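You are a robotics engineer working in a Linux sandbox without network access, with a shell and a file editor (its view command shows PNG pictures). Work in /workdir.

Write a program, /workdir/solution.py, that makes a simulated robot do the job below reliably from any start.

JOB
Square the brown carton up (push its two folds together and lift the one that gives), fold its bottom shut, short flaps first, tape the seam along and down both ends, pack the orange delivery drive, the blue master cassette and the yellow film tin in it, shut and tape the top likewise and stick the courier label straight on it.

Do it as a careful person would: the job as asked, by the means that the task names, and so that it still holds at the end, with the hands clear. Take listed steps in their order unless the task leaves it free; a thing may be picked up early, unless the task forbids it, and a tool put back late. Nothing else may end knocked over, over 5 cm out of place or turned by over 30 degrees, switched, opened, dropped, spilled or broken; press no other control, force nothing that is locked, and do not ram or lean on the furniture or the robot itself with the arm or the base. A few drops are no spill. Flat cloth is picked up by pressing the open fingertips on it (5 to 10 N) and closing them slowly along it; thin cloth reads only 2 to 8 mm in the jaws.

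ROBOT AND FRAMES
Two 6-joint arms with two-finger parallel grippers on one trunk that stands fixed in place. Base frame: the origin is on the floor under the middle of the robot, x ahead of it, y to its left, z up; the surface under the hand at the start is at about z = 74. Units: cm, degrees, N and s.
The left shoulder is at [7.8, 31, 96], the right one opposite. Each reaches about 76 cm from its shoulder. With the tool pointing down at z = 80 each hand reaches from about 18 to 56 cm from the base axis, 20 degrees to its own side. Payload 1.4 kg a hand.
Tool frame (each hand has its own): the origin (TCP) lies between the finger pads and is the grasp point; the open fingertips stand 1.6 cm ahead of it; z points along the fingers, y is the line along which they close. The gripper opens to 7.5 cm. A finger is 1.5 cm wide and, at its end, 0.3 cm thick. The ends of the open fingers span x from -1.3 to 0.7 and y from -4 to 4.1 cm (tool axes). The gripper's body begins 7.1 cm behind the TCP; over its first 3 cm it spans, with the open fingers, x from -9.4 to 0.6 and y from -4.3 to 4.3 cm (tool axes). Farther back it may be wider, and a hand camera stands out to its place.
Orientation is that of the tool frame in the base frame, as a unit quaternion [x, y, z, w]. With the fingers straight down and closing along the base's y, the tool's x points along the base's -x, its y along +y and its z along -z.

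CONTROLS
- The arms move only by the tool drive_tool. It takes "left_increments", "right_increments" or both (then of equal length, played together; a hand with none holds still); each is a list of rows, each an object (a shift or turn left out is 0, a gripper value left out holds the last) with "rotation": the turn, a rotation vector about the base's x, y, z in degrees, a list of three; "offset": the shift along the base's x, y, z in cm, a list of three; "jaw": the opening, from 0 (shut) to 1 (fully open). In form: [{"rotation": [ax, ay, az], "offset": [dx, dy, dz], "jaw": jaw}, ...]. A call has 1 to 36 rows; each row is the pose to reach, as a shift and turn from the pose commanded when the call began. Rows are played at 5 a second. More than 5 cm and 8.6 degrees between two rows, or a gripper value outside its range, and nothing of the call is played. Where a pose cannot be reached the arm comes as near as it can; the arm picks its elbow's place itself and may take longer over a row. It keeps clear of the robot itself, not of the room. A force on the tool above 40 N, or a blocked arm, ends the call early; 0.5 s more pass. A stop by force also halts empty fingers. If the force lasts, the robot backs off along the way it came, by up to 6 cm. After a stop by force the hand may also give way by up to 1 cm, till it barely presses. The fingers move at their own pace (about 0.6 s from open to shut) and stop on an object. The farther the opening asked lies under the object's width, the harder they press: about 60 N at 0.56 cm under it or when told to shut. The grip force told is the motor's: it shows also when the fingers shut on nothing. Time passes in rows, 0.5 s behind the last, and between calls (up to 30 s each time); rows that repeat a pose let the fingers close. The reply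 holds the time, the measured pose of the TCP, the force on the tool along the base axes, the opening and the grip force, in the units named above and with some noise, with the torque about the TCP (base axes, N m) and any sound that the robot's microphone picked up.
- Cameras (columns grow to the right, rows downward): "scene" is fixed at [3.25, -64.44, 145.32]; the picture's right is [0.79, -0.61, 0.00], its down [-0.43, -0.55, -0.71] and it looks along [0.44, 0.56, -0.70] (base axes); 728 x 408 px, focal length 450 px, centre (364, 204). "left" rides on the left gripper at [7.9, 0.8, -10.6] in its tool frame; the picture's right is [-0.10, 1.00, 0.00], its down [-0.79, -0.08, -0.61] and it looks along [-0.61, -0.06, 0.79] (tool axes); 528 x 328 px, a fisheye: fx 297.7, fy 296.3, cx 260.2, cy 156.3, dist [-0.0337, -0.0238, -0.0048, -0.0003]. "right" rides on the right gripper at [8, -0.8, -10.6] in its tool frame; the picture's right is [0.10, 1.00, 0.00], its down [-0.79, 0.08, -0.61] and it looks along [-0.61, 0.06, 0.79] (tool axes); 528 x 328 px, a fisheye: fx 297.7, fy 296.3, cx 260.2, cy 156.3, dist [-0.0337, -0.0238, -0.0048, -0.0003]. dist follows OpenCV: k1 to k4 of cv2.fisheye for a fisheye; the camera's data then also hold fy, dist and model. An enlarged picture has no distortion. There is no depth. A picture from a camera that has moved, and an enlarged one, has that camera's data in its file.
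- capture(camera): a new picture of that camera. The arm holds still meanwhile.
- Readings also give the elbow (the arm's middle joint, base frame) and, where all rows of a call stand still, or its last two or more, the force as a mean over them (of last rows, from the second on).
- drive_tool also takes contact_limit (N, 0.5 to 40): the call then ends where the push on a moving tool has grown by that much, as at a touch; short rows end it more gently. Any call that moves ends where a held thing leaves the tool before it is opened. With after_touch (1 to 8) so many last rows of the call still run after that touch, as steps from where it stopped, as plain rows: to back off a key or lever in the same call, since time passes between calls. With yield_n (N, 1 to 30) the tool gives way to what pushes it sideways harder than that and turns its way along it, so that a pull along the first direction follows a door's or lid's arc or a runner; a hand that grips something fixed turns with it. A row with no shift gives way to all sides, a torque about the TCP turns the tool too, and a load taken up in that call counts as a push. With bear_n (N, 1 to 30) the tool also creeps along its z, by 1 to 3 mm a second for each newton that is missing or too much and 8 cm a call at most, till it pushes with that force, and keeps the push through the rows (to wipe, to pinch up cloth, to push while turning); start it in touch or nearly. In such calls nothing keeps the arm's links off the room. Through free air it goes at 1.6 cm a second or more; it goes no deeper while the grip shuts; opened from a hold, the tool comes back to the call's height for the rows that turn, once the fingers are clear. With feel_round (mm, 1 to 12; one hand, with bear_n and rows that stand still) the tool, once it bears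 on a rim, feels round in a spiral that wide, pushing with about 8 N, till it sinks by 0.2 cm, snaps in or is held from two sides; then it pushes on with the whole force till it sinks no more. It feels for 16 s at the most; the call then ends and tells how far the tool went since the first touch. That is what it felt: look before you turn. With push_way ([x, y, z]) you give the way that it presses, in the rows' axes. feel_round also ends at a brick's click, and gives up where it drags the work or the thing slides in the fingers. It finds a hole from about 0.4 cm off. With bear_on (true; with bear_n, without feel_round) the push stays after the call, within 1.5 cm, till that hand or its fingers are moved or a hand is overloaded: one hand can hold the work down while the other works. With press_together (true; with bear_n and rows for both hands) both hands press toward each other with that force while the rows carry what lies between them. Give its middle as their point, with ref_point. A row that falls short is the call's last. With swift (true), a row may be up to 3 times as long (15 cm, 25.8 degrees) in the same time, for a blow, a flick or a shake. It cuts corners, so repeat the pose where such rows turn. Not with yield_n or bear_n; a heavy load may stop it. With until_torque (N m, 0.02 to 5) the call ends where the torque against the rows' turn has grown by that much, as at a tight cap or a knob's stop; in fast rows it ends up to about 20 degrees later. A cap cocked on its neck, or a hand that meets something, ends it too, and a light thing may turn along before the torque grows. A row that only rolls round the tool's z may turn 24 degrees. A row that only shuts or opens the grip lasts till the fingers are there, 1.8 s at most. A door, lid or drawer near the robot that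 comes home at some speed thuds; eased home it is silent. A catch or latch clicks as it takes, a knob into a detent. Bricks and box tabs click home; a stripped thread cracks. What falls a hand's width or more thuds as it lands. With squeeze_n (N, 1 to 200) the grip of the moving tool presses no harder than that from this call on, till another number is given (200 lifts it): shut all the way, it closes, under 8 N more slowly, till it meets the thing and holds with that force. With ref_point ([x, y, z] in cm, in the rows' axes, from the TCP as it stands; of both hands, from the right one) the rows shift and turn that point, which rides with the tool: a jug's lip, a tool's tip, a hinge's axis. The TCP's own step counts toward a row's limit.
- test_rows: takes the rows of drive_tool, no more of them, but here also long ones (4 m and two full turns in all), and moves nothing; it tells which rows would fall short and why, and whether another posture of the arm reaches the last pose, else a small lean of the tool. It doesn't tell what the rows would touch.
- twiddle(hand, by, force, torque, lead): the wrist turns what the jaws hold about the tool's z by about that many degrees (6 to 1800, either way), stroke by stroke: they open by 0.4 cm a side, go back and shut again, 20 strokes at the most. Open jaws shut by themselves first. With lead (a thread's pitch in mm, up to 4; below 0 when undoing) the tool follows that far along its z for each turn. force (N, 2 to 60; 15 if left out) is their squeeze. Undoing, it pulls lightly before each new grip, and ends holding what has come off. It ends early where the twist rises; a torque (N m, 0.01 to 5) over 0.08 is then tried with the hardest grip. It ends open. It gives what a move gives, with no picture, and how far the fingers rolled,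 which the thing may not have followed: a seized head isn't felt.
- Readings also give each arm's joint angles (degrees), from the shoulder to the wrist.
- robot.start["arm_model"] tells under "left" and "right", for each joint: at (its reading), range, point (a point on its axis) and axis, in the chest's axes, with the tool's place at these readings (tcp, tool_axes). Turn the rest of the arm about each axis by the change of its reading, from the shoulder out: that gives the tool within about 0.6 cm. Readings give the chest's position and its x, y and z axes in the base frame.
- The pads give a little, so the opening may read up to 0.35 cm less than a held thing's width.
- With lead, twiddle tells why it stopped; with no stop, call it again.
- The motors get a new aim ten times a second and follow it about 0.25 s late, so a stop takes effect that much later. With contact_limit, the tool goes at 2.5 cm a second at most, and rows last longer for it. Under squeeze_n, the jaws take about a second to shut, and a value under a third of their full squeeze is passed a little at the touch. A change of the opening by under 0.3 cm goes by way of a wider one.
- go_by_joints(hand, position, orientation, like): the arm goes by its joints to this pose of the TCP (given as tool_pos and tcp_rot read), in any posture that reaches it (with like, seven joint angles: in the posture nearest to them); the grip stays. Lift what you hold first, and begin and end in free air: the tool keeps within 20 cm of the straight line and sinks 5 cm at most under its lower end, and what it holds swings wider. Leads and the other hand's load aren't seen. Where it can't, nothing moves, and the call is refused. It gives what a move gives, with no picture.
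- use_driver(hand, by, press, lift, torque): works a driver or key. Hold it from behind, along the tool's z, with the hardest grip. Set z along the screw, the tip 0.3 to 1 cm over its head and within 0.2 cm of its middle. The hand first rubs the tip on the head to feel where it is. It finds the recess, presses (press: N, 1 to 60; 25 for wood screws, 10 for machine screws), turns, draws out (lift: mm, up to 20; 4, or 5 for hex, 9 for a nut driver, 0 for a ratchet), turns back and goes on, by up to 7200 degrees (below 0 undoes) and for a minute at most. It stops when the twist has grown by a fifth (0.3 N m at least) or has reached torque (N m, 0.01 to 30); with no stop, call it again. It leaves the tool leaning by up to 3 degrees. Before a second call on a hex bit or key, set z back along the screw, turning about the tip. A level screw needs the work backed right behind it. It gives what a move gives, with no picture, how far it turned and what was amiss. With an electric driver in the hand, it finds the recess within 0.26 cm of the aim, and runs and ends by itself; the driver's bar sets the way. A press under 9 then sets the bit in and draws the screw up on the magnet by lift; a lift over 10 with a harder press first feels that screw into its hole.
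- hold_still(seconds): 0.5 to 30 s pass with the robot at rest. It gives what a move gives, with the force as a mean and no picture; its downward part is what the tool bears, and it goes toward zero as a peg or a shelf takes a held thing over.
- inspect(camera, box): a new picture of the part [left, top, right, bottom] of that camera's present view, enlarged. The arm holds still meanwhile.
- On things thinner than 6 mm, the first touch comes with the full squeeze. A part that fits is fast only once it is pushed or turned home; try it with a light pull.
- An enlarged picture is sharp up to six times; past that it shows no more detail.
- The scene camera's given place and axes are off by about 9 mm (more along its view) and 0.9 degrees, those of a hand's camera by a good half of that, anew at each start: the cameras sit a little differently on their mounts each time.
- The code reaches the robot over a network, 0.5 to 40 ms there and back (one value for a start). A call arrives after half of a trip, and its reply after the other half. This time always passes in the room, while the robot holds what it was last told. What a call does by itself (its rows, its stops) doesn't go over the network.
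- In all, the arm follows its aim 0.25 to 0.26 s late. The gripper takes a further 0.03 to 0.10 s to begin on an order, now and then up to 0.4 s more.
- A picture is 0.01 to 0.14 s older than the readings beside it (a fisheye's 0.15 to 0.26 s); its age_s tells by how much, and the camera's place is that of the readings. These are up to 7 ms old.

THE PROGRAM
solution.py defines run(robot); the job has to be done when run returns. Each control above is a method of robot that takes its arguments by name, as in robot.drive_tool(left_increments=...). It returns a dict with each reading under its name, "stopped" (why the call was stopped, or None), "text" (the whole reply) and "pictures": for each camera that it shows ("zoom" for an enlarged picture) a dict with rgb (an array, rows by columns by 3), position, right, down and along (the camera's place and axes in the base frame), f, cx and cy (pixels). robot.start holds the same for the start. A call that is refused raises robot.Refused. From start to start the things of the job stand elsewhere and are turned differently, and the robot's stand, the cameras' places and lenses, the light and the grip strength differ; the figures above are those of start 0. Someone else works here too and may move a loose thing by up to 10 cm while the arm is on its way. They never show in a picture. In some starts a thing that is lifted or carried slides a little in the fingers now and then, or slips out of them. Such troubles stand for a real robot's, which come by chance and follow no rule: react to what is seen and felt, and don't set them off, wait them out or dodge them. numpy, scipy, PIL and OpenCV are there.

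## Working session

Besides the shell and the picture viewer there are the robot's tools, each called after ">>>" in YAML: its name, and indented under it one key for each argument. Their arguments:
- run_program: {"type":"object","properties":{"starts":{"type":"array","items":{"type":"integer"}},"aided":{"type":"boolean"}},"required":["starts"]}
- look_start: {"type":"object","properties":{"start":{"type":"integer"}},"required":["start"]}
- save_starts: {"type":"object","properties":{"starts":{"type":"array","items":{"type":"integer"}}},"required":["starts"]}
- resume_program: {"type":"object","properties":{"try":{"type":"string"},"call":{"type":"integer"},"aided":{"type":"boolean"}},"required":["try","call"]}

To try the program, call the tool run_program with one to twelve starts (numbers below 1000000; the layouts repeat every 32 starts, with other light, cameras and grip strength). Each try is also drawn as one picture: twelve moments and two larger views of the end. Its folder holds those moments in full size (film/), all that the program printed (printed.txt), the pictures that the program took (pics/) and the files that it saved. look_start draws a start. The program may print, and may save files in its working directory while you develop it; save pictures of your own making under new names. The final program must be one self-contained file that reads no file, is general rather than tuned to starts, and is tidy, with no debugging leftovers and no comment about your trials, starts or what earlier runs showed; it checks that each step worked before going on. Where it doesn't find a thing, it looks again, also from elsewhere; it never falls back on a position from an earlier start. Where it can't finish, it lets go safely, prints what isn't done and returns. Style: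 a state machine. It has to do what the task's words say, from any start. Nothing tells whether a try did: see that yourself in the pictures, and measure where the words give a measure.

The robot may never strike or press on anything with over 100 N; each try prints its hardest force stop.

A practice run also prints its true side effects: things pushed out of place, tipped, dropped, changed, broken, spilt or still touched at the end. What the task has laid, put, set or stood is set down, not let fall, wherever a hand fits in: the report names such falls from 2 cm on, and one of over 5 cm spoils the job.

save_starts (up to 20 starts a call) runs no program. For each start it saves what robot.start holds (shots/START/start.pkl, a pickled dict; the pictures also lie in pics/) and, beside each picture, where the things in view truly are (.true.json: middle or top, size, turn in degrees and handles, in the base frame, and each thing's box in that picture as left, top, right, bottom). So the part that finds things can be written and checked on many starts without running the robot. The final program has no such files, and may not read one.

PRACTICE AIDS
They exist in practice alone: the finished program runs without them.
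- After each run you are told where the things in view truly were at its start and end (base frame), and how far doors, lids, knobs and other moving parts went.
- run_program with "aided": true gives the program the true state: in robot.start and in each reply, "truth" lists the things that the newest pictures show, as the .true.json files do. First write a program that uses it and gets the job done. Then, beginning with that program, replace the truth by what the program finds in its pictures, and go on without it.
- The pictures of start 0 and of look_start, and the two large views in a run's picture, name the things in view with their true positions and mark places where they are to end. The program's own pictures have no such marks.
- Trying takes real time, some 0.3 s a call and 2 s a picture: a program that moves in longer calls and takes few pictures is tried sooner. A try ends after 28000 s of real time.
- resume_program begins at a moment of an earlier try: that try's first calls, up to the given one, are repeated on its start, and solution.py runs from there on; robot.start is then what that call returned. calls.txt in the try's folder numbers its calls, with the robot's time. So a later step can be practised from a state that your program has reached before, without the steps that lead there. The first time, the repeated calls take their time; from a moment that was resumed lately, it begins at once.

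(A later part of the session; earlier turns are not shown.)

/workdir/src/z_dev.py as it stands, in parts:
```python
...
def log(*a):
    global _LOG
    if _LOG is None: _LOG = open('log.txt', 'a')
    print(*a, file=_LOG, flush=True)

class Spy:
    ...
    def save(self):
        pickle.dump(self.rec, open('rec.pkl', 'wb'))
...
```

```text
truly, at the start (base frame, cm): brown carton middle [42.8, -12.0, 74.2], turned -125.0 degrees; orange delivery drive middle [62.5, -17.0, 75.0], turned -87.0 degrees; brown carton inside top [39.4, -9.6, 80.8], turned -125.0 degrees; blue master cassette middle [40.9, 9.3, 74.8], turned -180.0 degrees; yellow film tin middle [52.8, 3.9, 75.0], turned -71.0 degrees; courier label middle [63.8, 6.7, 81.5], turned -104.0 degrees; brown carton back wall middle [35.4, -22.6, 75.0], turned to 178.0 degrees (shut 90.0, open 0.0); brown carton back bottom flap middle [28.7, -18.0, 75.0], turned to 0.0 degrees (shut 90.0, open 0.0); brown carton right bottom flap middle [27.0, -21.1, 74.4], turned to -0.0 degrees (shut 90.0, open 0.0); brown carton back top flap middle [42.0, -27.3, 75.0], turned to 0.0 degrees (shut 90.0, open 0.0); brown carton front bottom flap middle [36.2, -7.3, 74.2], turned to 0.0 degrees (shut 90.0, open 0.0); brown carton left wall middle [44.9, -9.1, 74.8], turned to 2.0 degrees (shut 90.0, open 0.0); brown carton front top flap middle [49.5, -16.7, 74.2], turned to 0.0 degrees (shut 90.0, open 0.0); brown carton left bottom flap middle [38.5, -4.7, 74.8], turned to 0.0 degrees (shut 90.0, open 0.0); yellow t-shirt middle [52.8, 46.3, 77.2], its own corners (two of the hem, then the upper outer ends) [[50.4, 43.6, 74.1], [51.4, 49.4, 74.1], [49.9, 55.4, 74.1], [57.4, 41.6, 74.1]], the middle of its top edge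 [54.0, 48.0, 79.8], 20% lying open; brown carton left top flap middle [51.2, -13.6, 74.8], turned to 0.0 degrees (shut 90.0, open 0.0)
truly, at the end (base frame, cm): brown carton middle [41.2, -10.1, 79.0], turned 154.0 degrees; courier label middle [44.6, -4.5, 84.0], turned -116.0 degrees; yellow t-shirt middle [52.8, 46.4, 77.1], its own corners (two of the hem, then the upper outer ends) [[50.3, 43.6, 74.2], [51.5, 49.5, 74.1], [50.1, 55.5, 74.1], [57.4, 41.6, 74.1]], the middle of its top edge [53.9, 47.9, 79.7], 20% lying open; red tape gun middle [46.4, -54.5, 76.9], turned 11.0 degrees; brown carton front top flap middle [42.7, -7.1, 83.8], turned to 90.3 degrees (shut 90.0, open 0.0); brown carton right top flap middle [37.7, -0.8, 83.3], turned to 91.6 degrees (shut 90.0, open 0.0); brown carton left wall middle [53.0, -8.3, 79.0], turned to 87.0 degrees (shut 90.0, open 0.0); brown carton back top flap middle [45.0, -0.7, 83.8], turned to 90.3 degrees (shut 90.0, open 0.0); brown carton right wall middle [34.6, 0.5, 79.0], turned to 87.0 degrees (shut 90.0, open 0.0); brown carton back wall middle [46.4, 2.3, 79.0], turned to 93.0 degrees (shut 90.0, open 0.0)
truly, parts that move: brown carton back wall turns from 90 (shut) to 0 (open) degrees: 178 at the start, 68.3 to 178 on the way, 93 at the end; brown carton back bottom flap turns from 90 (shut) to 0 (open) degrees: 0 at the start, -2.8 to 90.8 on the way, 90 at the end; brown carton right bottom flap turns from 90 (shut) to 0 (open) degrees: -0 at the start, -0 to 158 on the way, 89.9 at the end; brown carton back top flap turns from 90 (shut) to 0 (open) degrees: 0 at the start, -1.3 to 90.5 on the way, 90.3 at the end; brown carton front bottom flap turns from 90 (shut) to 0 (open) degrees: 0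 at the start, -1.6 to 90.8 on the way, 90 at the end; brown carton left wall turns from 90 (shut) to 0 (open) degrees: 2 at the start, 2 to 111.7 on the way, 87 at the end; brown carton front top flap turns from 90 (shut) to 0 (open) degrees: 0 at the start, -1.6 to 90.4 on the way, 90.3 at the end; brown carton left bottom flap turns from 90 (shut) to 0 (open) degrees: 0 at the start, 0 to 159.1 on the way, 89.9 at the end

start 51: the program ran to its end; ended at 847 s after 645 calls; force stops 0; side effects: none; picture: runs/080_start51/film.png
truly, at the start (base frame, cm): brown carton middle [39.7, -12.6, 74.2], turned -86.0 degrees; orange delivery drive middle [36.0, 5.2, 75.0], turned -98.0 degrees; brown carton inside top [35.5, -12.9, 80.8], turned -86.0 degrees; blue master cassette middle [50.9, 22.6, 74.8], turned 40.0 degrees; yellow film tin middle [48.9, 3.6, 75.0], turned 77.0 degrees; courier label middle [66.9, 10.0, 81.5], turned -80.0 degrees; brown carton left bottom flap middle [31.8, -9.6, 74.8], turned to 0.0 degrees (shut 90.0, open 0.0); brown carton front bottom flap middle [31.6, -13.1, 74.2], turned to 0.0 degrees (shut 90.0, open 0.0); brown carton left wall middle [39.5, -9.1, 74.8], turned to 2.0 degrees (shut 90.0, open 0.0); brown carton back bottom flap middle [32.5, -26.1, 75.0], turned to 0.0 degrees (shut 90.0, open 0.0); yellow t-shirt middle [52.8, 56.3, 77.2], its own corners (two of the hem, then the upper outer ends) [[50.4, 53.6, 74.1], [51.4, 59.4, 74.1], [49.9, 65.4, 74.1], [57.4, 51.6, 74.1]], the middle of its top edge [54.0, 58.0, 79.8], 20% lying open; brown carton back wall middle [40.6, -25.6, 75.0], turned to 178.0 degrees (shut 90.0, open 0.0); brown carton left top flap middle [47.2, -8.6, 74.8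], turned to 0.0 degrees (shut 90.0, open 0.0); brown carton front top flap middle [47.8, -12.0, 74.2], turned to 0.0 degrees (shut 90.0, open 0.0); brown carton back top flap middle [48.7, -25.0, 75.0], turned to 0.0 degrees (shut 90.0, open 0.0); red tape gun middle [46.5, -43.0, 76.9], turned -7.0 degrees
truly, at the end (base frame, cm): brown carton middle [41.7, -9.9, 79.0], turned 157.0 degrees; courier label middle [44.7, -3.4, 84.0], turned -111.0 degrees; red tape gun middle [46.5, -43.7, 76.9], turned -7.0 degrees; brown carton front top flap middle [42.9, -6.9, 83.8], turned to 90.2 degrees (shut 90.0, open 0.0); yellow t-shirt middle [53.3, 55.9, 76.5], its own corners (two of the hem, then the upper outer ends) [[50.3, 53.6, 74.2], [51.4, 59.5, 74.1], [50.4, 65.3, 74.1], [57.4, 51.6, 74.1]], the middle of its top edge [55.5, 56.6, 77.9], 21% lying open; brown carton right top flap middle [37.8, -1.0, 83.4], turned to 89.9 degrees (shut 90.0, open 0.0); brown carton front bottom flap middle [42.9, -6.9, 74.2], turned to 90.0 degrees (shut 90.0, open 0.0); brown carton left wall middle [53.6, -7.6, 79.0], turned to 89.1 degrees (shut 90.0, open 0.0); brown carton right wall middle [34.8, 0.2, 79.0], turned to 89.1 degrees (shut 90.0, open 0.0); brown carton back wall middle [46.7, 2.5, 79.0], turned to 90.9 degrees (shut 90.0, open 0.0); brown carton back top flap middle [45.4, -0.6, 83.8], turned to 90.3 degrees (shut 90.0, open 0.0)
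truly, parts that move: brown carton left bottom flap turns from 90 (shut) to 0 (open) degrees: 0 at the start, 0 to 159.8 on the way, 89.7 at the end; brown carton front bottom flap turns from 90 (shut) to 0 (open) degrees: 0 at the start, -3.6 to 90.5 on the way, 90 at the end; brown carton left wall turns from 90 (shut) to 0 (open) degrees: 2 at the start, 2 to 112.5 on the way, 89.1 at the end; brown carton back bottom flap turns from 90 (shut) to 0 (open) degrees: 0 at the start, -3.6 to 90.5 on the way, 90 at the end; brown carton back wall turns from 90 (shut) to 0 (open) degrees: 178 at the start, 67.5 to 178 on the way, 90.9 at the end; brown carton left top flap turns from 90 (shut) to 0 (open) degrees: 0 at the start, 0 to 156.7 on the way, 89.9 at the end; brown carton front top flap turns from 90 (shut) to 0 (open) degrees: 0 at the start, -1.6 to 90.4 on the way, 90.2 at the end; brown carton back top flap turns from 90 (shut) to 0 (open) degrees: 0 at the start, -1.2 to 90.4 on the way, 90.3 at the end

start 52: the program ran to its end; ended at 808 s after 583 calls; force stops 0; side effects: none; picture: runs/080_start52/film.png
truly, at the start (base frame, cm): brown carton middle [41.3, -2.5, 74.2], turned -104.0 degrees; orange delivery drive middle [34.1, 15.5, 75.0], turned -81.0 degrees; brown carton inside top [37.2, -1.5, 80.8], turned -104.0 degrees; blue master cassette middle [45.4, 19.5, 74.8], turned 59.0 degrees; yellow film tin middle [61.5, 0.3, 75.0], turned 178.0 degrees; courier label middle [61.1, 19.4, 81.5], turned -117.0 degrees; brown carton back bottom flap middle [30.3, -13.1, 75.0], turned to 0.0 degrees (shut 90.0, open 0.0); brown carton back wall middle [38.2, -15.1, 75.0], turned to 178.0 degrees (shut 90.0, open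 0.0); brown carton front bottom flap middle [33.4, -0.5, 74.2], turned to 0.0 degrees (shut 90.0, open 0.0); brown carton left bottom flap middle [34.7, 2.8, 74.8], turned to 0.0 degrees (shut 90.0, open 0.0); brown carton left wall middle [42.2, 0.9, 74.8], turned to 2.0 degrees (shut 90.0, open 0.0); brown carton back top flap middle [46.1, -17.0, 75.0], turned to 0.0 degrees (shut 90.0, open 0.0); brown carton front top flap middle [49.2, -4.4, 74.2], turned to 0.0 degrees (shut 90.0, open 0.0); brown carton left top flap middle [49.7, -0.9, 74.8], turned to 0.0 degrees (shut 90.0, open 0.0); label feeder middle [64.1, 17.9, 77.7], turned -117.0 degrees; red tape gun middle [49.3, -41.1, 76.9], turned 0.0 degrees
truly, at the end (base frame, cm): brown carton middle [41.7, -9.8, 79.0], turned 158.0 degrees; courier label middle [45.1, -3.8, 84.0], turned -111.0 degrees; red tape gun middle [49.0, -41.6, 76.9], turned 1.0 degrees; brown carton front top flap middle [43.0, -6.8, 83.8], turned to 90.3 degrees (shut 90.0, open 0.0); yellow t-shirt middle [52.8, 61.2, 77.1], its own corners (two of the hem, then the upper outer ends) [[50.4, 58.6, 74.1], [51.4, 64.4, 74.1], [49.9, 70.4, 74.1], [57.4, 56.6, 74.1]], the middle of its top edge [54.0, 62.8, 79.7], 20% lying open; brown carton right top flap middle [37.8, -1.0, 83.4], turned to 89.9 degrees (shut 90.0, open 0.0); brown carton front bottom flap middle [43.0, -6.8, 74.2], turned to 90.0 degrees (shut 90.0, open 0.0); brown carton left wall middle [53.6, -7.4, 79.0], turned to 89.0 degrees (shut 90.0, open 0.0); brown carton right wall middle [34.7, 0.2, 79.0], turned to 89.0 degrees (shut 90.0, open 0.0); brown carton back top flap middle [45.3, -0.4, 83.8], turned to 90.3 degrees (shut 90.0, open 0.0); brown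 carton back wall middle [46.5, 2.6, 79.0], turned to 91.0 degrees (shut 90.0, open 0.0); label feeder middle [64.1, 17.9, 77.7], turned -117.0 degrees
truly, parts that move: brown carton back bottom flap turns from 90 (shut) to 0 (open) degrees: 0 at the start, -3 to 90.6 on the way, 90.1 at the end; brown carton back wall turns from 90 (shut) to 0 (open) degrees: 178 at the start, 67.3 to 178 on the way, 91 at the end; brown carton front bottom flap turns from 90 (shut) to 0 (open) degrees: 0 at the start, -1.6 to 90.6 on the way, 90 at the end; brown carton left bottom flap turns from 90 (shut) to 0 (open) degrees: 0 at the start, 0 to 159.1 on the way, 89.7 at the end; brown carton left wall turns from 90 (shut) to 0 (open) degrees: 2 at the start, 2 to 112.7 on the way, 89 at the end; brown carton back top flap turns from 90 (shut) to 0 (open) degrees: 0 at the start, -1.3 to 90.4 on the way, 90.3 at the end; brown carton front top flap turns from 90 (shut) to 0 (open) degrees: 0 at the start, -1.6 to 90.4 on the way, 90.3 at the end; brown carton left top flap turns from 90 (shut) to 0 (open) degrees: 0 at the start, 0 to 156.6 on the way, 89.9 at the end

start 53: the program ran to its end; ended at 788 s after 554 calls; force stops 0; side effects: none; picture: runs/080_start53/film.png
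truly, at the start (base frame, cm): brown carton middle [37.8, -0.9, 74.2], turned -102.0 degrees; orange delivery drive middle [30.0, 23.2, 75.0], turned 100.0 degrees; brown carton inside top [33.7, 0.0, 80.8], turned -102.0 degrees; blue master cassette middle [42.3, 16.6, 74.8], turned -94.0 degrees; yellow film tin middle [56.6, 1.2, 75.0], turned -14.0 degrees; courier label middle [58.8, 19.4, 81.5], turned -95.0 degrees; brown carton back bottom flap middle [27.2, -11.9, 75.0], turned to 0.0 degrees (shut 90.0, open 0.0); brown carton front bottom flap middle [29.9, 0.8, 74.2], turned to 0.0 degrees (shut 90.0, open 0.0); brown carton left bottom flap middle [31.0, 4.1, 74.8], turned to 0.0 degrees (shut 90.0, open 0.0); brown carton back wall middle [35.1, -13.6, 75.0], turned to 178.0 degrees (shut 90.0, open 0.0); brown carton right bottom flap middle [26.8, -15.4, 74.4], turned to -0.0 degrees (shut 90.0, open 0.0); brown carton left wall middle [38.6, 2.5, 74.8], turned to 2.0 degrees (shut 90.0, open 0.0); brown carton right wall middle [34.4, -17.1, 74.4], turned to 2.0 degrees (shut 90.0, open 0.0); brown carton back top flap middle [43.1, -15.3, 75.0], turned to 0.0 degrees (shut 90.0, open 0.0); brown carton front top flap middle [45.8, -2.6, 74.2], turned to 0.0 degrees (shut 90.0, open 0.0); brown carton left top flap middle [46.1, 0.9, 74.8], turned to 0.0 degrees (shut 90.0, open 0.0)
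truly, at the end (base frame, cm): brown carton middle [46.4, 1.8, 79.0], turned -27.0 degrees; courier label middle [44.4, -4.5, 84.0], turned -115.0 degrees; red tape gun middle [42.7, -39.2, 76.9], turned 8.0 degrees; brown carton back wall middle [41.1, -10.4, 79.0], turned to 93.0 degrees (shut 90.0, open 0.0); brown carton back top flap middle [42.5, -7.4, 83.8], turned to 90.2 degrees (shut 90.0, open 0.0); yellow t-shirt middle [47.8, 61.3, 77.2], its own corners (two of the hem, then the upper outer ends) [[45.4, 58.6, 74.1], [46.4, 64.4, 74.1], [44.9, 70.4, 74.1], [52.4, 56.6, 74.1]], the middle of its top edge [49.0, 62.9, 79.8], 20% lying open; brown carton left top flap middle [37.7, -1.1, 83.4], turned to 90.0 degrees (shut 90.0, open 0.0); brown carton back bottom flap middle [42.5, -7.4, 74.2], turned to 90.0 degrees (shut 90.0, open 0.0); brown carton right wall middle [52.9, -8.8, 79.0], turned to 87.0 degrees (shut 90.0, open 0.0); label feeder middle [62.1, 19.2, 77.7], turned -95.0 degrees; brown carton front top flap middle [45.0, -1.1, 83.8], turned to 90.3 degrees (shut 90.0, open 0.0); brown carton left wall middle [34.6, 0.2, 79.0], turned to 87.0 degrees (shut 90.0, open 0.0)
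truly, parts that move: brown carton back bottom flap turns from 90 (shut) to 0 (open) degrees: 0 at the start, -3.4 to 90.6 on the way, 90 at the end; brown carton front bottom flap turns from 90 (shut) to 0 (open) degrees: 0 at the start, -2.7 to 90.5 on the way, 90 at the end; brown carton left bottom flap turns from 90 (shut) to 0 (open) degrees: 0 at the start, 0 to 158.4 on the way, 90.7 at the end; brown carton back wall turns from 90 (shut) to 0 (open) degrees: 178 at the start, 67.6 to 178 on the way, 93 at the end; brown carton right bottom flap turns from 90 (shut) to 0 (open) degrees: -0 at the start, -0 to 158.1 on the way, 89.8 at the end; brown carton left wall turns from 90 (shut) to 0 (open) degrees: 2 at the start, 2 to 112.4 on the way, 87 at the end; brown carton right wall turns from 90 (shut) to 0 (open) degrees: 2 at the start, 2 to 112.4 on the way, 87 at the end; brown carton back top flap turns from 90 (shut) to 0 (open) degrees: 0 at the start, -1.4 to 90.4 on the way, 90.2 at the end

start 74: the program ran to its end; ended at 977 s after 726 calls; force stops 0; side effects: none; picture: runs/080_start74/film.png
truly, at the start (base frame, cm): brown carton middle [42.6, -16.1, 74.2], turned -70.0 degrees; orange delivery drive middle [39.6, 14.1, 75.0], turned -82.0 degrees; brown carton inside top [38.6, -17.5, 80.8], turned -70.0 degrees; blue master cassette middle [52.8, 25.6, 74.8], turned -83.0 degrees; yellow film tin middle [35.1, 1.7, 75.0], turned 42.0 degrees; courier label middle [56.1, 7.6, 81.5], turned -92.0 degrees; brown carton front bottom flap middle [34.9, -18.8, 74.2], turned to 0.0 degrees (shut 90.0, open 0.0); brown carton left bottom flap middle [34.1, -15.4, 74.8], turned to 0.0 degrees (shut 90.0, open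 0.0); brown carton back bottom flap middle [39.3, -31.0, 75.0], turned to 0.0 degrees (shut 90.0, open 0.0); brown carton left wall middle [41.4, -12.8, 74.8], turned to 2.0 degrees (shut 90.0, open 0.0); brown carton back wall middle [46.9, -28.3, 75.0], turned to 178.0 degrees (shut 90.0, open 0.0); brown carton left top flap middle [48.7, -10.2, 74.8], turned to 0.0 degrees (shut 90.0, open 0.0); brown carton front top flap middle [50.2, -13.3, 74.2], turned to 0.0 degrees (shut 90.0, open 0.0); brown carton back top flap middle [54.6, -25.6, 75.0], turned to 0.0 degrees (shut 90.0, open 0.0); red tape gun middle [45.9, -45.0, 76.9], turned 0.0 degrees; yellow t-shirt middle [52.8, 56.3, 77.2], its own corners (two of the hem, then the upper outer ends) [[50.4, 53.6, 74.1], [51.4, 59.4, 74.1], [49.9, 65.4, 74.1], [57.4, 51.6, 74.1]], the middle of its top edge [54.0, 58.0, 79.8], 20% lying open
truly, at the end (base frame, cm): brown carton middle [46.2, 1.8, 79.0], turned -26.0 degrees; courier label middle [44.5, -4.4, 84.0], turned -115.0 degrees; red tape gun middle [46.4, -45.7, 76.9], turned 0.0 degrees; brown carton back wall middle [40.8, -10.4, 79.0], turned to 93.0 degrees (shut 90.0, open 0.0); brown carton back top flap middle [42.3, -7.5, 83.8], turned to 90.2 degrees (shut 90.0, open 0.0); yellow t-shirt middle [52.8, 56.3, 77.2], its own corners (two of the hem, then the upper outer ends) [[50.4, 53.6, 74.1], [51.4, 59.4, 74.1], [49.9, 65.4, 74.1], [57.4, 51.6, 74.1]], the middle of its top edge [54.0, 57.9, 79.8], 20% lying open; brown carton left top flap middle [37.4, -1.1, 83.4], turned to 90.0 degrees (shut 90.0, open 0.0); brown carton right wall middle [52.6, -8.8, 79.0], turned to 87.0 degrees (shut 90.0, open 0.0); brown carton front top flap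 middle [44.7, -1.1, 83.8], turned to 90.3 degrees (shut 90.0, open 0.0); brown carton left wall middle [34.4, 0.2, 79.0], turned to 87.0 degrees (shut 90.0, open 0.0); label feeder middle [59.3, 7.6, 77.7], turned -93.0 degrees; carton leaflet middle [74.9, -25.4, 87.3], turned -94.0 degrees
truly, parts that move: brown carton front bottom flap turns from 90 (shut) to 0 (open) degrees: 0 at the start, -6.7 to 90.5 on the way, 90.2 at the end; brown carton left bottom flap turns from 90 (shut) to 0 (open) degrees: 0 at the start, 0 to 159.2 on the way, 90 at the end; brown carton back bottom flap turns from 90 (shut) to 0 (open) degrees: 0 at the start, -3.7 to 90.6 on the way, 90 at the end; brown carton left wall turns from 90 (shut) to 0 (open) degrees: 2 at the start, 2 to 113.4 on the way, 87 at the end; brown carton back wall turns from 90 (shut) to 0 (open) degrees: 178 at the start, 66.6 to 178 on the way, 93 at the end; brown carton left top flap turns from 90 (shut) to 0 (open) degrees: 0 at the start, 0 to 159.9 on the way, 90 at the end; brown carton front top flap turns from 90 (shut) to 0 (open) degrees: 0 at the start, -1.8 to 90.4 on the way, 90.3 at the end; brown carton back top flap turns from 90 (shut) to 0 (open) degrees: 0 at the start, -1.4 to 90.4 on the way, 90.2 at the end

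start 33: the program ran to its end; ended at 821 s after 581 calls; force stops 0; side effects: none; picture: runs/080_start33/film.png
truly, at the start (base frame, cm): brown carton middle [38.0, -11.9, 74.2], turned -103.0 degrees; orange delivery drive middle [31.9, 6.8, 75.0], turned -97.0 degrees; brown carton inside top [33.9, -11.0, 80.8], turned -103.0 degrees; blue master cassette middle [43.5, 7.5, 74.8], turned 37.0 degrees; yellow film tin middle [38.3, 23.0, 75.0], turned -98.0 degrees; courier label middle [58.1, 11.6, 81.5], turned -97.0 degrees; brown carton left bottom flap middle [31.2, -6.8, 74.8], turned to 0.0 degrees (shut 90.0, open 0.0); brown carton front bottom flap middle [30.0, -10.1, 74.2], turned to 0.0 degrees (shut 90.0, open 0.0); brown carton left wall middle [38.7, -8.5, 74.8], turned to 2.0 degrees (shut 90.0, open 0.0); brown carton back bottom flap middle [27.2, -22.8, 75.0], turned to 0.0 degrees (shut 90.0, open 0.0); brown carton back wall middle [35.1, -24.6, 75.0], turned to 178.0 degrees (shut 90.0, open 0.0); brown carton left top flap middle [46.3, -10.2, 74.8], turned to 0.0 degrees (shut 90.0, open 0.0); brown carton right bottom flap middle [26.8, -26.3, 74.4], turned to -0.0 degrees (shut 90.0, open 0.0); brown carton front top flap middle [45.9, -13.7, 74.2], turned to 0.0 degrees (shut 90.0, open 0.0); brown carton right wall middle [34.3, -28.0, 74.4], turned to 2.0 degrees (shut 90.0, open 0.0); brown carton back top flap middle [43.1, -26.4, 75.0], turned to 0.0 degrees (shut 90.0, open 0.0)
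truly, at the end (base frame, cm): brown carton middle [45.7, 2.2, 79.0], turned -25.0 degrees; courier label middle [43.5, -4.0, 84.0], turned -114.0 degrees; red tape gun middle [44.6, -42.5, 76.9], turned 2.0 degrees; yellow t-shirt middle [47.8, 56.3, 77.2], its own corners (two of the hem, then the upper outer ends) [[45.4, 53.6, 74.1], [46.4, 59.4, 74.1], [44.9, 65.4, 74.1], [52.4, 51.6, 74.1]], the middle of its top edge [49.0, 58.0, 79.8], 20% lying open; brown carton back wall middle [40.6, -10.2, 79.0], turned to 93.0 degrees (shut 90.0, open 0.0); brown carton back top flap middle [42.0, -7.2, 83.8], turned to 90.2 degrees (shut 90.0, open 0.0); brown carton right top flap middle [49.3, -7.1, 83.4], turned to 90.0 degrees (shut 90.0, open 0.0); brown carton back bottom flap middle [42.0, -7.2, 74.2], turned to 90.0 degrees (shut 90.0, open 0.0); brown carton left top flap middle [37.0, -0.9, 83.4], turned to 90.0 degrees (shut 90.0, open 0.0); brown carton right wall middle [52.3, -8.3, 79.0], turned to 87.0 degrees (shut 90.0, open 0.0); brown carton front top flap middle [44.2, -0.8, 83.8], turned to 90.3 degrees (shut 90.0, open 0.0); brown carton left wall middle [33.9, 0.3, 79.0], turned to 87.0 degrees (shut 90.0, open 0.0); label feeder middle [61.4, 11.2, 77.7], turned -97.0 degrees; carton leaflet middle [72.9, -21.5, 87.3], turned -90.0 degrees
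truly, parts that move: brown carton left bottom flap turns from 90 (shut) to 0 (open) degrees: 0 at the start, 0 to 159.2 on the way, 89.6 at the end; brown carton front bottom flap turns from 90 (shut) to 0 (open) degrees: 0 at the start, -2.1 to 90.6 on the way, 90.4 at the end; brown carton left wall turns from 90 (shut) to 0 (open) degrees: 2 at the start, 2 to 112.2 on the way, 87 at the end; brown carton back bottom flap turns from 90 (shut) to 0 (open) degrees: 0 at the start, -4.1 to 90.6 on the way, 90 at the end; brown carton back wall turns from 90 (shut) to 0 (open) degrees: 178 at the start, 67.8 to 178 on the way, 93 at the end; brown carton left top flap turns from 90 (shut) to 0 (open) degrees: 0 at the start, 0 to 159.8 on the way, 90 at the end; brown carton right bottom flap turns from 90 (shut) to 0 (open) degrees: -0 at the start, -0 to 157.9 on the way, 89.8 at the end; brown carton front top flap turns from 90 (shut) to 0 (open) degrees: 0 at the start, -2.2 to 90.4 on the way, 90.3 at the end
```

```bash
cd /workdir; grep '^!' runs/080_*/log.txt | cut -c1-200; for s in 44 74; do echo == $s; grep -v '^#.*==' runs/080_start$s/log.txt | cut -c1-150 | head -70; done; ls runs/080_start44 runs/080_start44/film
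```

```text
runs/080_start44/log.txt:!! #356 pack: stopped in row 10 (left hand): the held thing left the tool; the commanded pose is now the measured one
runs/080_start74/log.txt:!! #147 square_up: the flat carton is not between the fingertips
runs/080_start74/log.txt:!! #218 square_up: the carton did not open
== 44
  ROOM -7.5 turn_gun.plan {'yaw': -0.0, 'nearer': 0, 'aside': -43.0}
  front 34 flat 44,-3 tape 44,-5 -28 pack 42,8 60
  ROOM -5.2 drawing.plan {'pitch': 5, 'roll': -25, 'yaw': 0}
  ROOM -5.3 drawing.plan {'pitch': 5, 'roll': -25, 'yaw': 0}
  #213 sight shift -0.3 roller 8.6,0.8,3.2
#213 t288    L[-5.3,1.1,-0.2] F1,-0,-22 w3.6| R[8.8,1.0,3.3] F-0.1,0.1,-0.8 w2.2|  true 8.5,1.2,3.2 a8|  box 44.4,-5.5,85.3 y63 r0 p180 th87 bot 96/95
  #228 on the far end ...x..x....x
  #233 on the flaps ..x.x
  #243 along the seam .xxxxx.x
  #263 heard: snap
  #264 on the near end .....x..x...x....
  #266 LACK 16 put_back right
  #285 contrast 59 62 65 63 63 61 55 55 53 55 63 69 75 75 75 73 70 64 60
  #285 contrast 96 83 80
  #285 contrast -- -- --
  #355 LACK 11 pack left
  #356 stopped: stopped in row 10 (left hand): the held thing left the tool; the commanded pose is now the measured one
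  #356 heard: thud
!! #356 pack: stopped in row 10 (left hand): the held thing left the tool; the commanded pose is now the measured one
#356 t490    L[14.2,2.6,9.2] F-0,-0,0 w2.3|  box 42.6,6.9,79.0 y-30 r0 p0 th87 bot 90/91?/90?/90 top 0/1/6/0
  #396 see tin  0.48 err 0.2,0.1,-0.0
   ['3.5,-1.0,-3.3 t4', '-5.6,-1.1,-3.2 t1', '1.1,-1.0,-1.6 t4']
  #533 sight shift -0.9 roller 8.7,1.4,3.1
#533 t726    L[-5.3,0.8,-0.3] F0,-0,-22 w3.6| R[8.9,0.1,3.2] F-0.2,0.1,-0.5 w2.2|  true 8.6,1.6,3.1 a8|  box 43.9,-4.2,79.0 y-115 r-0 p-0 th89 bot 89?
  #546 on the far end ..xx..x....x
  #552 on the flaps .x..x
  #567 along the seam x.xxxxx..x
  #587 heard: snap
  #588 on the near end ....x...x...x...
  #590 LACK 13 put_back right
  #609 contrast 72 73 73 71 73 66 63 61 62 67 69 70 74 74 77 78 77 74 76
  #609 contrast 128 103 85
  #609 contrast -- -- --
  #625 label 0.45 skew 2.1
  #640 label 0.90 skew 1.4
  #640 label 0.79 skew 2.8
  #640 label 0.71 skew 0.7
cpu 63
== 74
  #34 LACK 30 lookout right
  #38 LACK 8 lookout right
  ROOM -5.9 turn_gun.plan {'yaw': 1.0, 'nearer': 0, 'aside': -44.0}
  front 28 flat 42,-11 tape 44,-5 -28 pack 38,3 60
!! #147 square_up: the flat carton is not between the fingertips
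#147 t167    L[16.6,-1.1,-0.6] F-6,-2,-0 w0.0| R[-12.6,1.0,-0.8] F4,-4,-0 w0.8|  box 42.5,-20.7,74.7 y1 r2 p90 th2
!! #218 square_up: the carton did not open
#218 t254    R[-8.3,20.9,-10.6] F-0,-0,-0 w7.5|  box 42.4,-22.4,74.6 y3 r0 p90 th2
  #332 sight shift 0.1 roller 8.7,0.4,3.1
#332 t435    L[-5.3,1.1,-0.4] F1,-0,-22 w3.6| R[8.9,0.7,3.2] F-0.2,0.1,-0.7 w2.2|  true 8.5,0.7,3.0 a8|  box 43.9,-5.3,85.4 y-116 r-0 p-180 th87 bot 9
  #346 on the far end ....x.x....x
  #353 on the flaps .xx...
  #363 along the seam xxxxxxxx
  #382 heard: snap
  #383 on the near end ....x....x..x....
  #385 LACK 18 put_back right
  #404 contrast 74 75 80 83 77 74 70 67 66 63 65 65 66 67 67 67 67 66 80
  #404 contrast 141 114 120
  #404 contrast -- -- --
   ['-3.7,1.3,-3.3 t0', '5.4,1.1,-3.2 t0', '-0.8,1.3,-1.4 t1']
  #603 sight shift 0.1 roller 8.6,0.4,3.2
#603 t810    L[-5.5,0.6,-0.3] F0,0,-21 w3.6| R[8.5,0.8,3.3] F-0.1,0.2,-0.7 w2.2|  true 8.2,0.9,3.0 a8|  box 43.6,-4.3,79.0 y64 r-0 p0 th87 bot 90?/89?
  #621 on the far end ..xx..x....x
  #627 on the flaps ..x.x
  #637 along the seam x.xxxxx.
  #655 heard: snap
  #656 on the near end .....x..x..x...
  #658 LACK 19 put_back right
  #677 contrast 70 71 72 72 72 69 70 68 65 63 64 65 68 71 69 73 73 74 77
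  #677 contrast 115 70 59
  #677 contrast 10 4 3
  #693 label 0.45 skew 4.9
  #708 label 0.90 skew 1.4
  #708 label 0.77 skew 0.7
  #708 label 0.20 skew -5.6
cpu 62
runs/080_start44:
calls.txt
film
film.png
log.txt
my
pics
printed.txt
rec.pkl
shares.txt
solution.py

runs/080_start44/film:
00_0s.png
01_46s.png
02_96s.png
03_143s.png
04_216s.png
05_324s.png
06_435s.png
07_509s.png
08_577s.png
09_662s.png
10_801s.png
11_895s.png
```

```bash
cd /workdir && cat > tools/sum.py <<'E'
import sys,glob,re
for d in sorted(glob.glob('/workdir/runs/%03d_*'%int(sys.argv[1]))):
    t=open(d+'/log.txt').read(); o=[d.split('start')[1]]
    far=re.findall(r'on the far end (\S+)',t); near=re.findall(r'on the near end (\S+)',t); c=re.findall(r'contrast (.*)',t)
    for k in range(len(far)):
        try: o+=['| F',far[k],'N',near[k],'seam',str(min([int(x) for x in c[3*k].split() if x!='--'] or [-1]))+'-'*c[3*k].count('--'),'n',c[3*k+1].replace(' ',','),'f',c[3*k+2].replace('-- -- --','-').replace(' ',',')]
        except IndexError: o+=['| ?']
    o+=['| lab']+['%s/%s'%m for m in re.findall(r'label (\S+) skew (\S+)',t)[:2]]
    print(*o)
E
python3 tools/sum.py 80; ls runs/080_start74/pics | tail -30 | tr '\n' ' '
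```

```text
33 | F ...x...x....x N .....x..x...x.... seam 43 n 112,97,93 f - | F .xxx..x..... N .....x...x..x.x. seam 60 n 65,34,30 f - | lab 0.46/2.1 0.90/0.7
44 | F ...x..x....x N .....x..x...x.... seam 53 n 96,83,80 f - | F ..xx..x....x N ....x...x...x... seam 61 n 128,103,85 f - | lab 0.45/2.1 0.90/1.4
45 | F ...x..x....x N .....x...x..x..... seam 54 n 84,83,80 f - | F ..xx..x....x N .....x..x...x... seam 56 n 85,66,55 f - | lab 0.46/1.4 0.89/2.1
46 | F ...x..x....x N ....x....x..x..... seam 63 n 110,90,83 f - | F ..xx..x....x N ....x....x.x.xx. seam 62 n 121,59,47 f - | lab 0.45/4.9 0.90/1.4
47 | F ...x..x....x N .....x...x..x.... seam 63 n 102,97,98 f - | F ..x.x.x....x N ....x...x...x... seam 67 n 77,66,58 f 7,10,11 | lab 0.45/2.1 0.90/0.7
48 | F ...x..x....x N .....x..x...x..... seam 44 n 108,101,99 f - | F ..xx...x....x N ....x...x..x.... seam 11 n 113,100,100 f - | lab 0.41/4.2 0.90/0.7
49 | F ...x..x....x N .....x...x...x..... seam 39 n 141,122,117 f - | F ..x.x.x....x N .....x..x...x... seam 61 n 133,98,95 f - | lab 0.41/-2.8 0.90/1.4
50 | F ...x..x....x N ....x...x..x..... seam 67 n 103,87,84 f - | F ..xx..x....x N .....x...x.x... seam 64 n 99,58,47 f 4,4,4 | lab 0.49/0.7 0.89/0.7
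51 | F ...x..x....x N ....x...x...x..... seam 63 n 87,79,81 f - | F ..x.x.x..... N ....x...x...x... seam 67 n 66,58,52 f - | lab 0.40/4.9 0.90/1.4
52 | F ...x..x....x N ....x...x..x...... seam 63 n 118,92,90 f - | F ..xx..x....x N ....x...x..x.xx. seam 65 n 91,63,57 f - | lab 0.48/-2.1 0.89/0.7
53 | F ...x..x....x N ....x...x...x.... seam 48 n 107,91,79 f - | F ..xx..x....x N ....x....x..x... seam 69 n 58,31,28 f 9,11,9 | lab 0.45/0.0 0.90/1.4
74 | F ....x.x....x N ....x....x..x.... seam 63 n 141,114,120 f - | F ..xx..x....x N .....x..x..x... seam 63 n 115,70,59 f 10,4,3 | lab 0.45/4.9 0.90/1.4
648_left.json 648_left.png 715_left.json 715_left.png 716_right.json 716_right.png 718_scene.json 718_scene.png 721_right.json 721_right.png 724_left.json 724_left.png 730_left.json 730_left.png 736_left.json 736_left.png 740_right.json 740_right.png 753_left.json 753_left.png 754_right.json 754_right.png 756_scene.json 756_scene.png 759_right.json 759_right.png 762_right.json 762_right.png 772_right.json 772_right.png 
```

View /workdir/runs/080_start74/film.png

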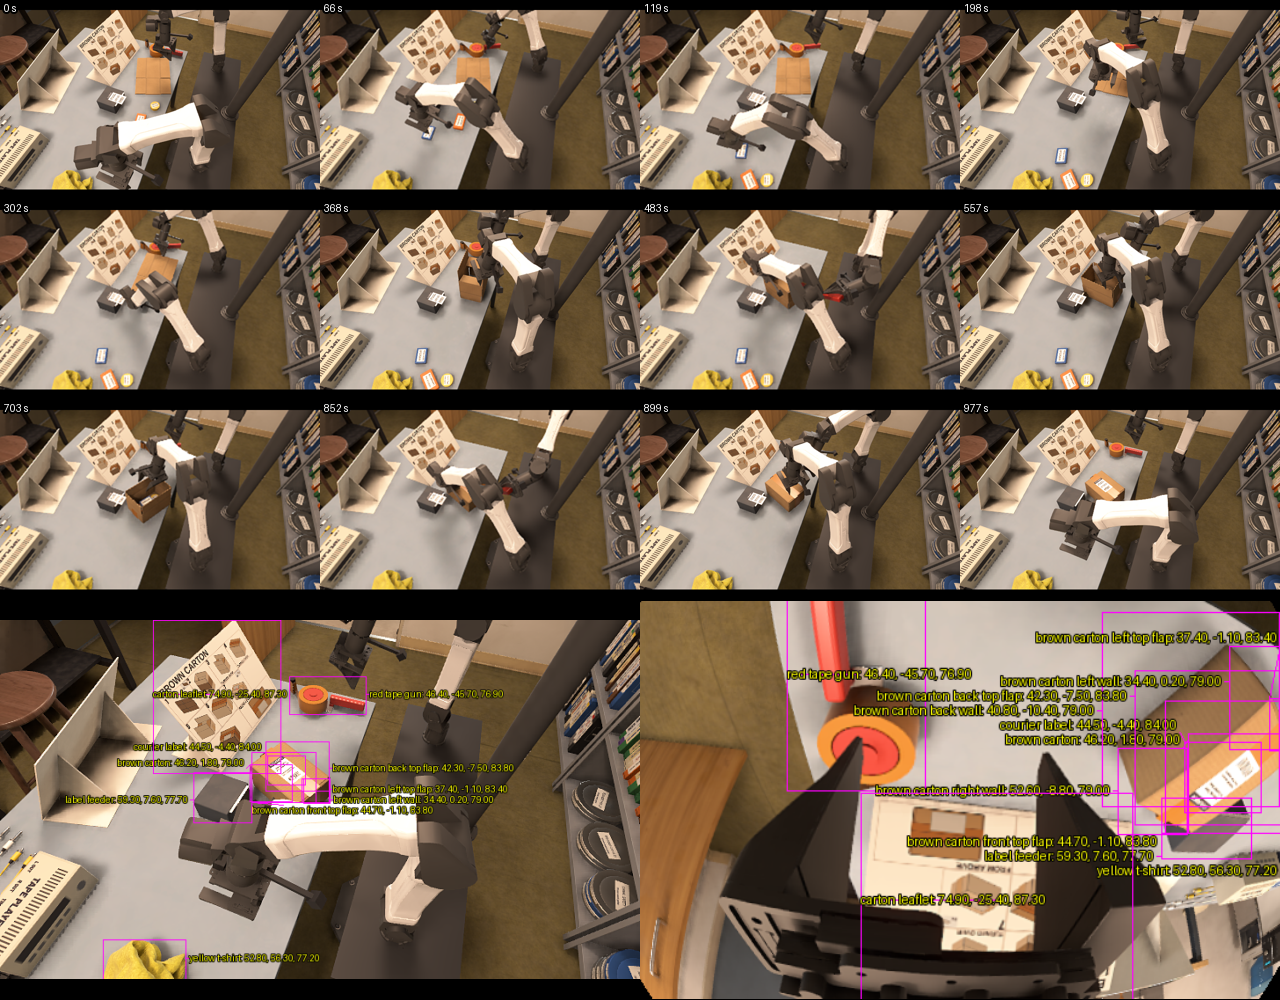

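```bash
cd /workdir && python3 - <<'E'
import glob,re,os
from PIL import Image
ims=[]
for s in (50,53,47,45):
    d='runs/080_start%d'%s
    ps=sorted(glob.glob(d+'/pics/*.png'),key=lambda p:int(os.path.basename(p).split('_')[0]))
    n=[os.path.basename(p) for p in ps]; k=''.join(x.split('_')[1][0] for x in n)
    idx=[m.start() for m in re.finditer('rlllrsrl',k)]
    print(s,k[-60:],idx,[n[i+6] for i in idx])
    for i in idx: ims.append(Image.open(ps[i+6]))
W=Image.new('RGB',(528*2,328*4))
for k,im in enumerate(ims[:8]): W.paste(im,(528*(k%2),328*(k//2)))
W.save('tmp/far.png')
E
```

```text
50 rrlllrsrllrslrsllllrsllllrsllllrslrslrslrsrrlllrsrlllrlrsrrr [52, 94] ['324_right.png', '574_right.png']
53 rrlllrsrllrslrsllllrsllllrsllllrslrslrslrsrrlllrsrlllrlrsrrr [48, 90] ['287_right.png', '542_right.png']
47 rrlllrsrllrslrsllllrsllllrsllllrslrslrslrsrrlllrsrlllrlrsrrr [57, 99] ['327_right.png', '582_right.png']
45 lllrsrllrslrsllllrsllllllrsllllrslrslrslrsrrlllrsrlllrlrsrrr [53, 97] ['314_right.png', '589_right.png']
```

View /workdir/tmp/far.png

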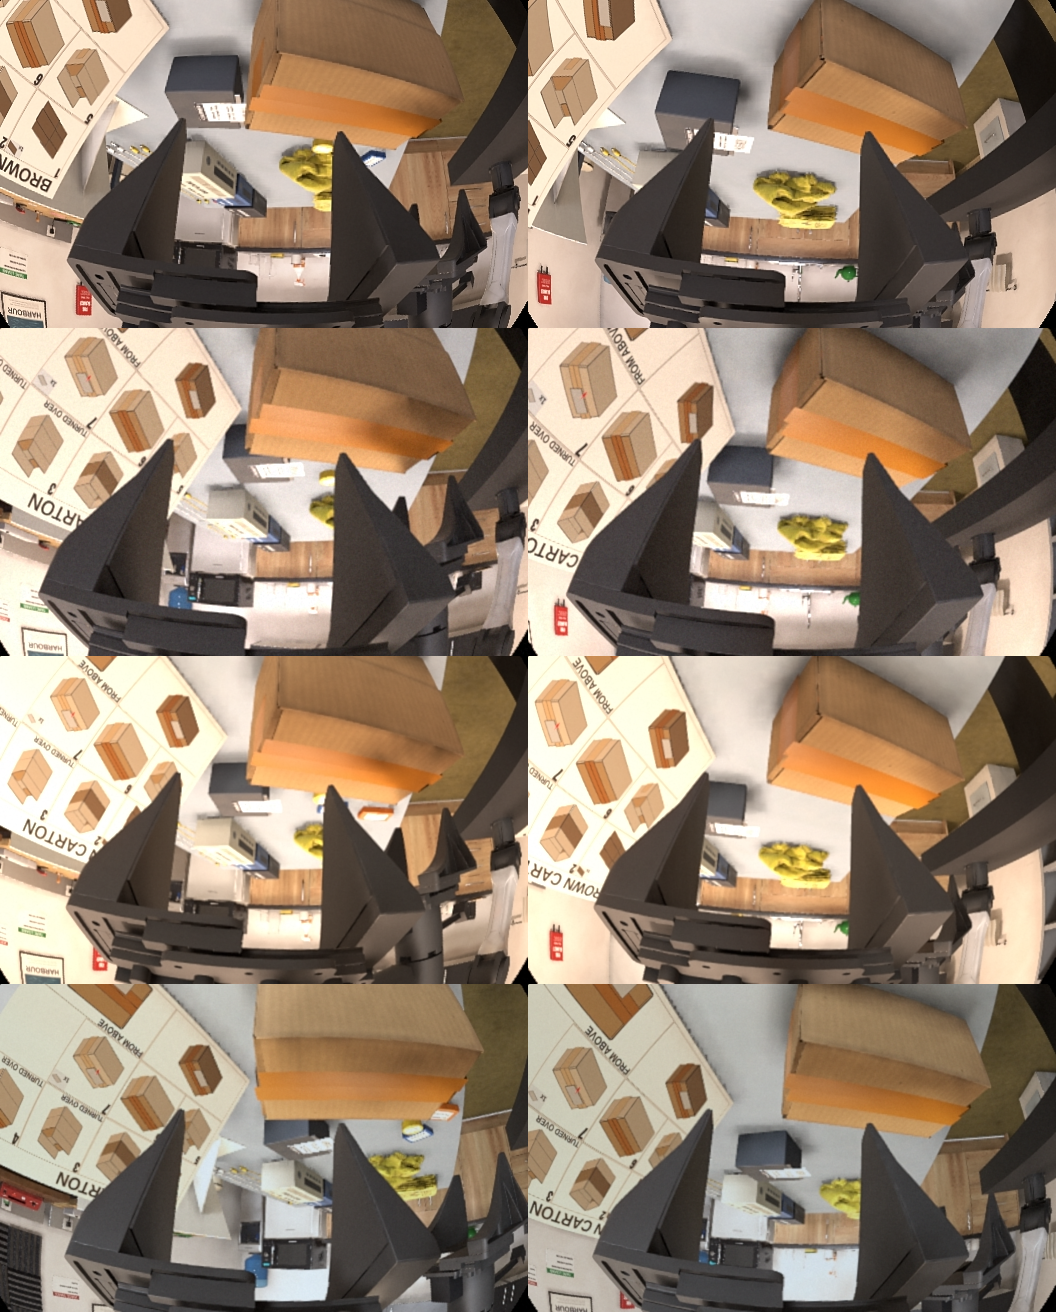

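```bash
cd /workdir && cat tools/tr.py | head -30; python3 tools/tr.py 80 74:141:147 74:170:182 74:225:245 | cut -c1-190
```

```text
import sys
exec(open('/workdir/tools/play.py').read())
run=int(sys.argv[1])
for a in sys.argv[2:]:
    st,k0,k1=map(int,a.split(':')); print('--',st); trace(run,st,k0,k1)
-- 74
#143 n7 l 41.8,-0.9,4.2 F3,-2,1 r 29.1,-25.5,21.8 F-1,0,-1 box 42.4,-18.7,74.6 y2 r0 p90 th2 
#144 n6 l 41.9,-0.9,4.2 F-4,4,0 r 41.4,-37.4,5.0 F-3,2,1 box 42.4,-18.7,74.6 y2 r0 p90 th2 
#145 n4 l 41.6,-0.7,-0.0 F0,-1,6 r 41.5,-37.1,2.3 F-1,0,9 box 42.4,-18.7,74.6 y2 r0 p90 th2 
#146 n8 l 41.7,-4.1,0.1 F-6,7,3 r 41.0,-35.6,2.0 F-3,0,7 box 42.6,-20.7,74.6 y1 r0 p90 th2 
#147 n8 l 41.7,-4.5,0.3 F0,2,0 r 40.5,-33.4,1.8 F3,-5,2 box 42.5,-20.7,74.7 y1 r2 p90 th2 
-- 74
#170 n5 l 40.6,3.1,19.1 F-4,2,-2 r 29.4,-25.9,21.7 F-1,-1,-1 box 42.3,-23.1,74.6 y3 r0 p90 th2 
#171 n2 l 40.6,3.1,19.2 F0,-0,-0 r 30.6,-31.9,21.9 F-1,-0,-2 box 42.3,-23.1,74.6 y3 r0 p90 th2 
#177 n6 l 40.6,3.1,19.2 F0,1,0 r 32.6,-36.0,21.5 F2,-1,1 box 42.3,-23.1,74.6 y3 r0 p90 th2 
#178 n4 l 31.0,-6.4,15.1 F-1,2,-2 r 32.6,-36.0,21.5 F0,-0,1 box 42.3,-23.1,74.6 y3 r0 p90 th2 
#179 n3 l 31.1,-6.4,15.2 F0,-1,-0 r 27.4,-25.4,21.8 F-2,0,-3 box 42.3,-23.1,74.6 y3 r0 p90 th2 
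-- 74
#225 n11 l 31.0,-5.9,15.6 F-2,4,0 r 32.6,-35.9,21.5 F1,-0,0 box 42.4,-22.4,74.6 y3 r0 p90 th2 
#226 n3 l 31.0,-5.8,15.5 F-1,1,1 r 27.7,-24.9,21.8 F2,0,2 box 42.4,-22.4,74.6 y3 r0 p90 th2 
#232 n1 l 31.1,-5.8,15.6 F-0,0,-1 r 27.7,-24.9,21.8 F0,0,0 box 42.4,-22.4,74.6 y3 r0 p90 th2 
#233 n1 l 31.0,-5.9,15.6 F0,-0,0 r 27.7,-24.9,21.8 F-0,1,-0 box 42.4,-22.4,74.6 y3 r0 p90 th2 
#239 n6 l 42.0,-11.5,4.6 F-1,-0,1 r 27.6,-24.9,21.8 F1,-1,-0 box 42.4,-22.4,74.6 y3 r0 p90 th2 
#240 n7 l 42.0,-11.5,4.6 F0,-0,0 r 42.0,-33.0,5.1 F1,0,1 box 42.4,-22.4,74.6 y3 r0 p90 th2 
#241 n9 l 41.8,-6.9,4.4 F2,-3,-0 r 40.5,-28.9,5.0 F4,0,-2 box 42.6,-19.0,74.6 y1 r0 p90 th2 
#242 n5 l 31.8,-3.8,18.5 F2,-3,0 r 40.5,-28.8,5.0 F1,-0,-1 box 42.6,-19.0,74.6 y1 r0 p90 th2 
#243 n5 l 31.8,-3.8,18.5 F1,-0,0 r 29.0,-25.3,21.7 F-2,-1,-2 box 42.6,-19.0,74.6 y1 r0 p90 th2 
```

```bash
cd /workdir && sed -n 1,75p src/z_dev.py; grep '==' runs/080_start51/log.txt | cut -c1-30 | tr '\n' ';'
```

```text
# ---------------- development only ----------------
import pickle, os, time, glob
np.set_printoptions(precision=2, suppress=True, linewidth=200)
_LOG = None
def log(*a):
    global _LOG
    if _LOG is None: _LOG = open('log.txt', 'a')
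    print(*a, file=_LOG, flush=True)

class Spy:
    """Wraps robot: numbers calls, keeps truth, saves everything."""
    def __init__(self, robot, resume=None):
        self._r = robot; self.Refused = robot.Refused; self.start = dict(robot.start); self.n = 0
        self.T = {}; self.rec = []; self.saved = None
        if resume:
            d = glob.glob('/workdir/runs/%03d_start%s' % (resume[0], resume[2]))[0]; self.n = resume[1]
            self.rec = [r for r in pickle.load(open(d + '/rec.pkl', 'rb')) if r['n'] <= self.n]
            if 'arm_model' not in self.start: self.start['arm_model'] = self.rec[0]['reply']['arm_model']
            for r in self.rec:
                self._truth(r['reply'])
            for r in self.rec[::-1]:
                if 'left_tool_pos' in r['reply']:
                    for k, v in r['reply'].items(): self.start.setdefault(k, v)
                    break
            self.saved = next((r['state'] for r in self.rec[::-1] if 'state' in r), None); self.exact = 'state' in self.rec[-1]
        else:
            os.makedirs('my', exist_ok=True)
            for c, p in self.start.get('pictures', {}).items():
                if 'rgb' in p: cv2.imwrite('my/000_%s.png' % c, p['rgb'][:, :, ::-1])
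            self.rec.append(dict(n=0, name='start', args={}, reply=self._strip(self.start)))
        self._truth(self.start)
    def _strip(self, r):
        r = dict(r); r['pictures'] = {c: {k: v for k, v in p.items() if k != 'rgb'} for c, p in r.get('pictures', {}).items()}
        return r
    def _truth(self, r):
        self.fresh = set()
        for t in r.get('truth', []) or []:
            n = t['name'].replace('brown carton ', '').replace('brown ', ''); self.T[n] = t; self.fresh.add(n)
    def __getattr__(self, name):
        f = getattr(self._r, name)
        def call(**k):
            try: r = f(**k)
            except self.Refused as e:
                self.n += 1; log('REFUSED', name, e); raise
            self.n += 1; self._truth(r)
            self.rec.append(dict(n=self.n, name=name, args=k, reply=self._strip(r)))
            for c, p in r.get('pictures', {}).items():
                os.makedirs('my', exist_ok=True); cv2.imwrite('my/%03d_%s.png' % (self.n, k.get('camera', c)), p['rgb'][:, :, ::-1])
            if r.get('stopped'): log('  #%d stopped: %s' % (self.n, r['stopped']))
            for line in r['text'].split('\n'):
                if not line.startswith(('t:', 'left_', 'right_', 'chest', 'taken', 'stops so far', 'heard: rip')) and 'joints allow' not in line and 'times; it' not in line and line != r.get('stopped'): log('  #%d' % self.n, line[:200])
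            return r
        return call
    def save(self):
        pickle.dump(self.rec, open('rec.pkl', 'wb'))
    def carton(self):
        T = self.T
        def a(n): return ('%d' % T[n]['now'] + ('' if n in self.fresh else '?')) if n in T else '-'
        if 'left wall' not in T: return ''
        try: B, th = true_box(T, self.fresh)
        except Exception: return 'box?'
        return ('box %s y%.0f r%.0f p%.0f th%.0f bot %s top %s' % (','.join('%.1f' % x for x in B.p), heading(B.R[:, 0]) - 90, math.degrees(math.asin(B.R[2, 0])), math.degrees(math.atan2(B.R[2, 1], B.R[2, 2])), th,
            '/'.join(a(w + ' bottom flap') for w in ('left', 'right', 'front', 'back')), '/'.join(a(w + ' top flap') for w in ('left', 'right', 'front', 'back')))).replace('/-', '/0', 2 * ('right top flap' not in T)).replace('/0?', '/0').replace(' 0?', ' 0').replace(' bot 0/0/0/0', '').replace(' top 0/0/0/0', '')

def proj(p,P):
    d=P-p['position']; z=d@p['along']; return p['cx']+p['f']*(d@p['right'])/z, p['cy']+p['f']*(d@p['down'])/z
def snap(s,c,cm=22):
    sc=s.rec[0]['reply']['pictures']['scene']; c=np.array(c,float)
    w=min(203,cm*sc['f']/((c-sc['position'])@sc['along']))
    u,v=proj(sc,c); u=min(max(u,w*1.78),728-w*1.78); v=min(max(v,w),408-w)
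    return s.inspect(camera='scene',box=[int(u-w*1.78),int(v-w),int(u+w*1.78),int(v+w)])

def true_box(T, names=None):
    """Carton frame from truth: x to left wall, y front->back, z to top; origin at centre. Returns pose, shear angle."""
#80 t79 == survey R[4.0,17.7,-;#93 t94 == turn_gun  box 40.2,;#93 t94 == plan  box 40.2,-19.;#151 t158 == clear  box 40.2,-;#168 t177 == lay_out  box 44.9;#187 t211 == square_up L[12.3,;#200 t237 == stand_up L[12.5,1;#213 t257 == short_flaps L[11.;#235 t291 == long_flaps L[-5.1;#238 t294 == turn_gun L[-5.1,0;#245 t305 == take_gun L[-5.1,0;#305 t375 == tape L[0.9,5.4,4.;#312 t393 == lay_gun_down  box;#328 t412 == check_tape L[0.2,;#343 t443 == turn_over L[0.4,3;#374 t488 == pack L[3.8,-1.1,9;#384 t497 == look_inside L[2.7;#401 t525 == pack L[-5.2,-1.3,;#411 t534 == look_inside L[2.7;#428 t560 == pack L[2.6,-1.2,9;#438 t569 == look_inside L[2.7;#448 t582 == spread_flaps L[2.;#461 t602 == short_flaps L[3.0;#483 t638 == long_flaps L[-5.4;#486 t641 == turn_gun L[-5.4,0;#493 t652 == take_gun L[-5.4,0;#550 t722 == tape L[1.1,5.3,3.;#556 t738 == lay_gun_down  box;#572 t757 == check_tape L[-0.1;#612 t799 == take_label L[-1.8;#620 t820 == stick_label R[-3.;#627 t825 == check_label L[-12;#645 t848 == tidy  box 44.2,-3;
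```

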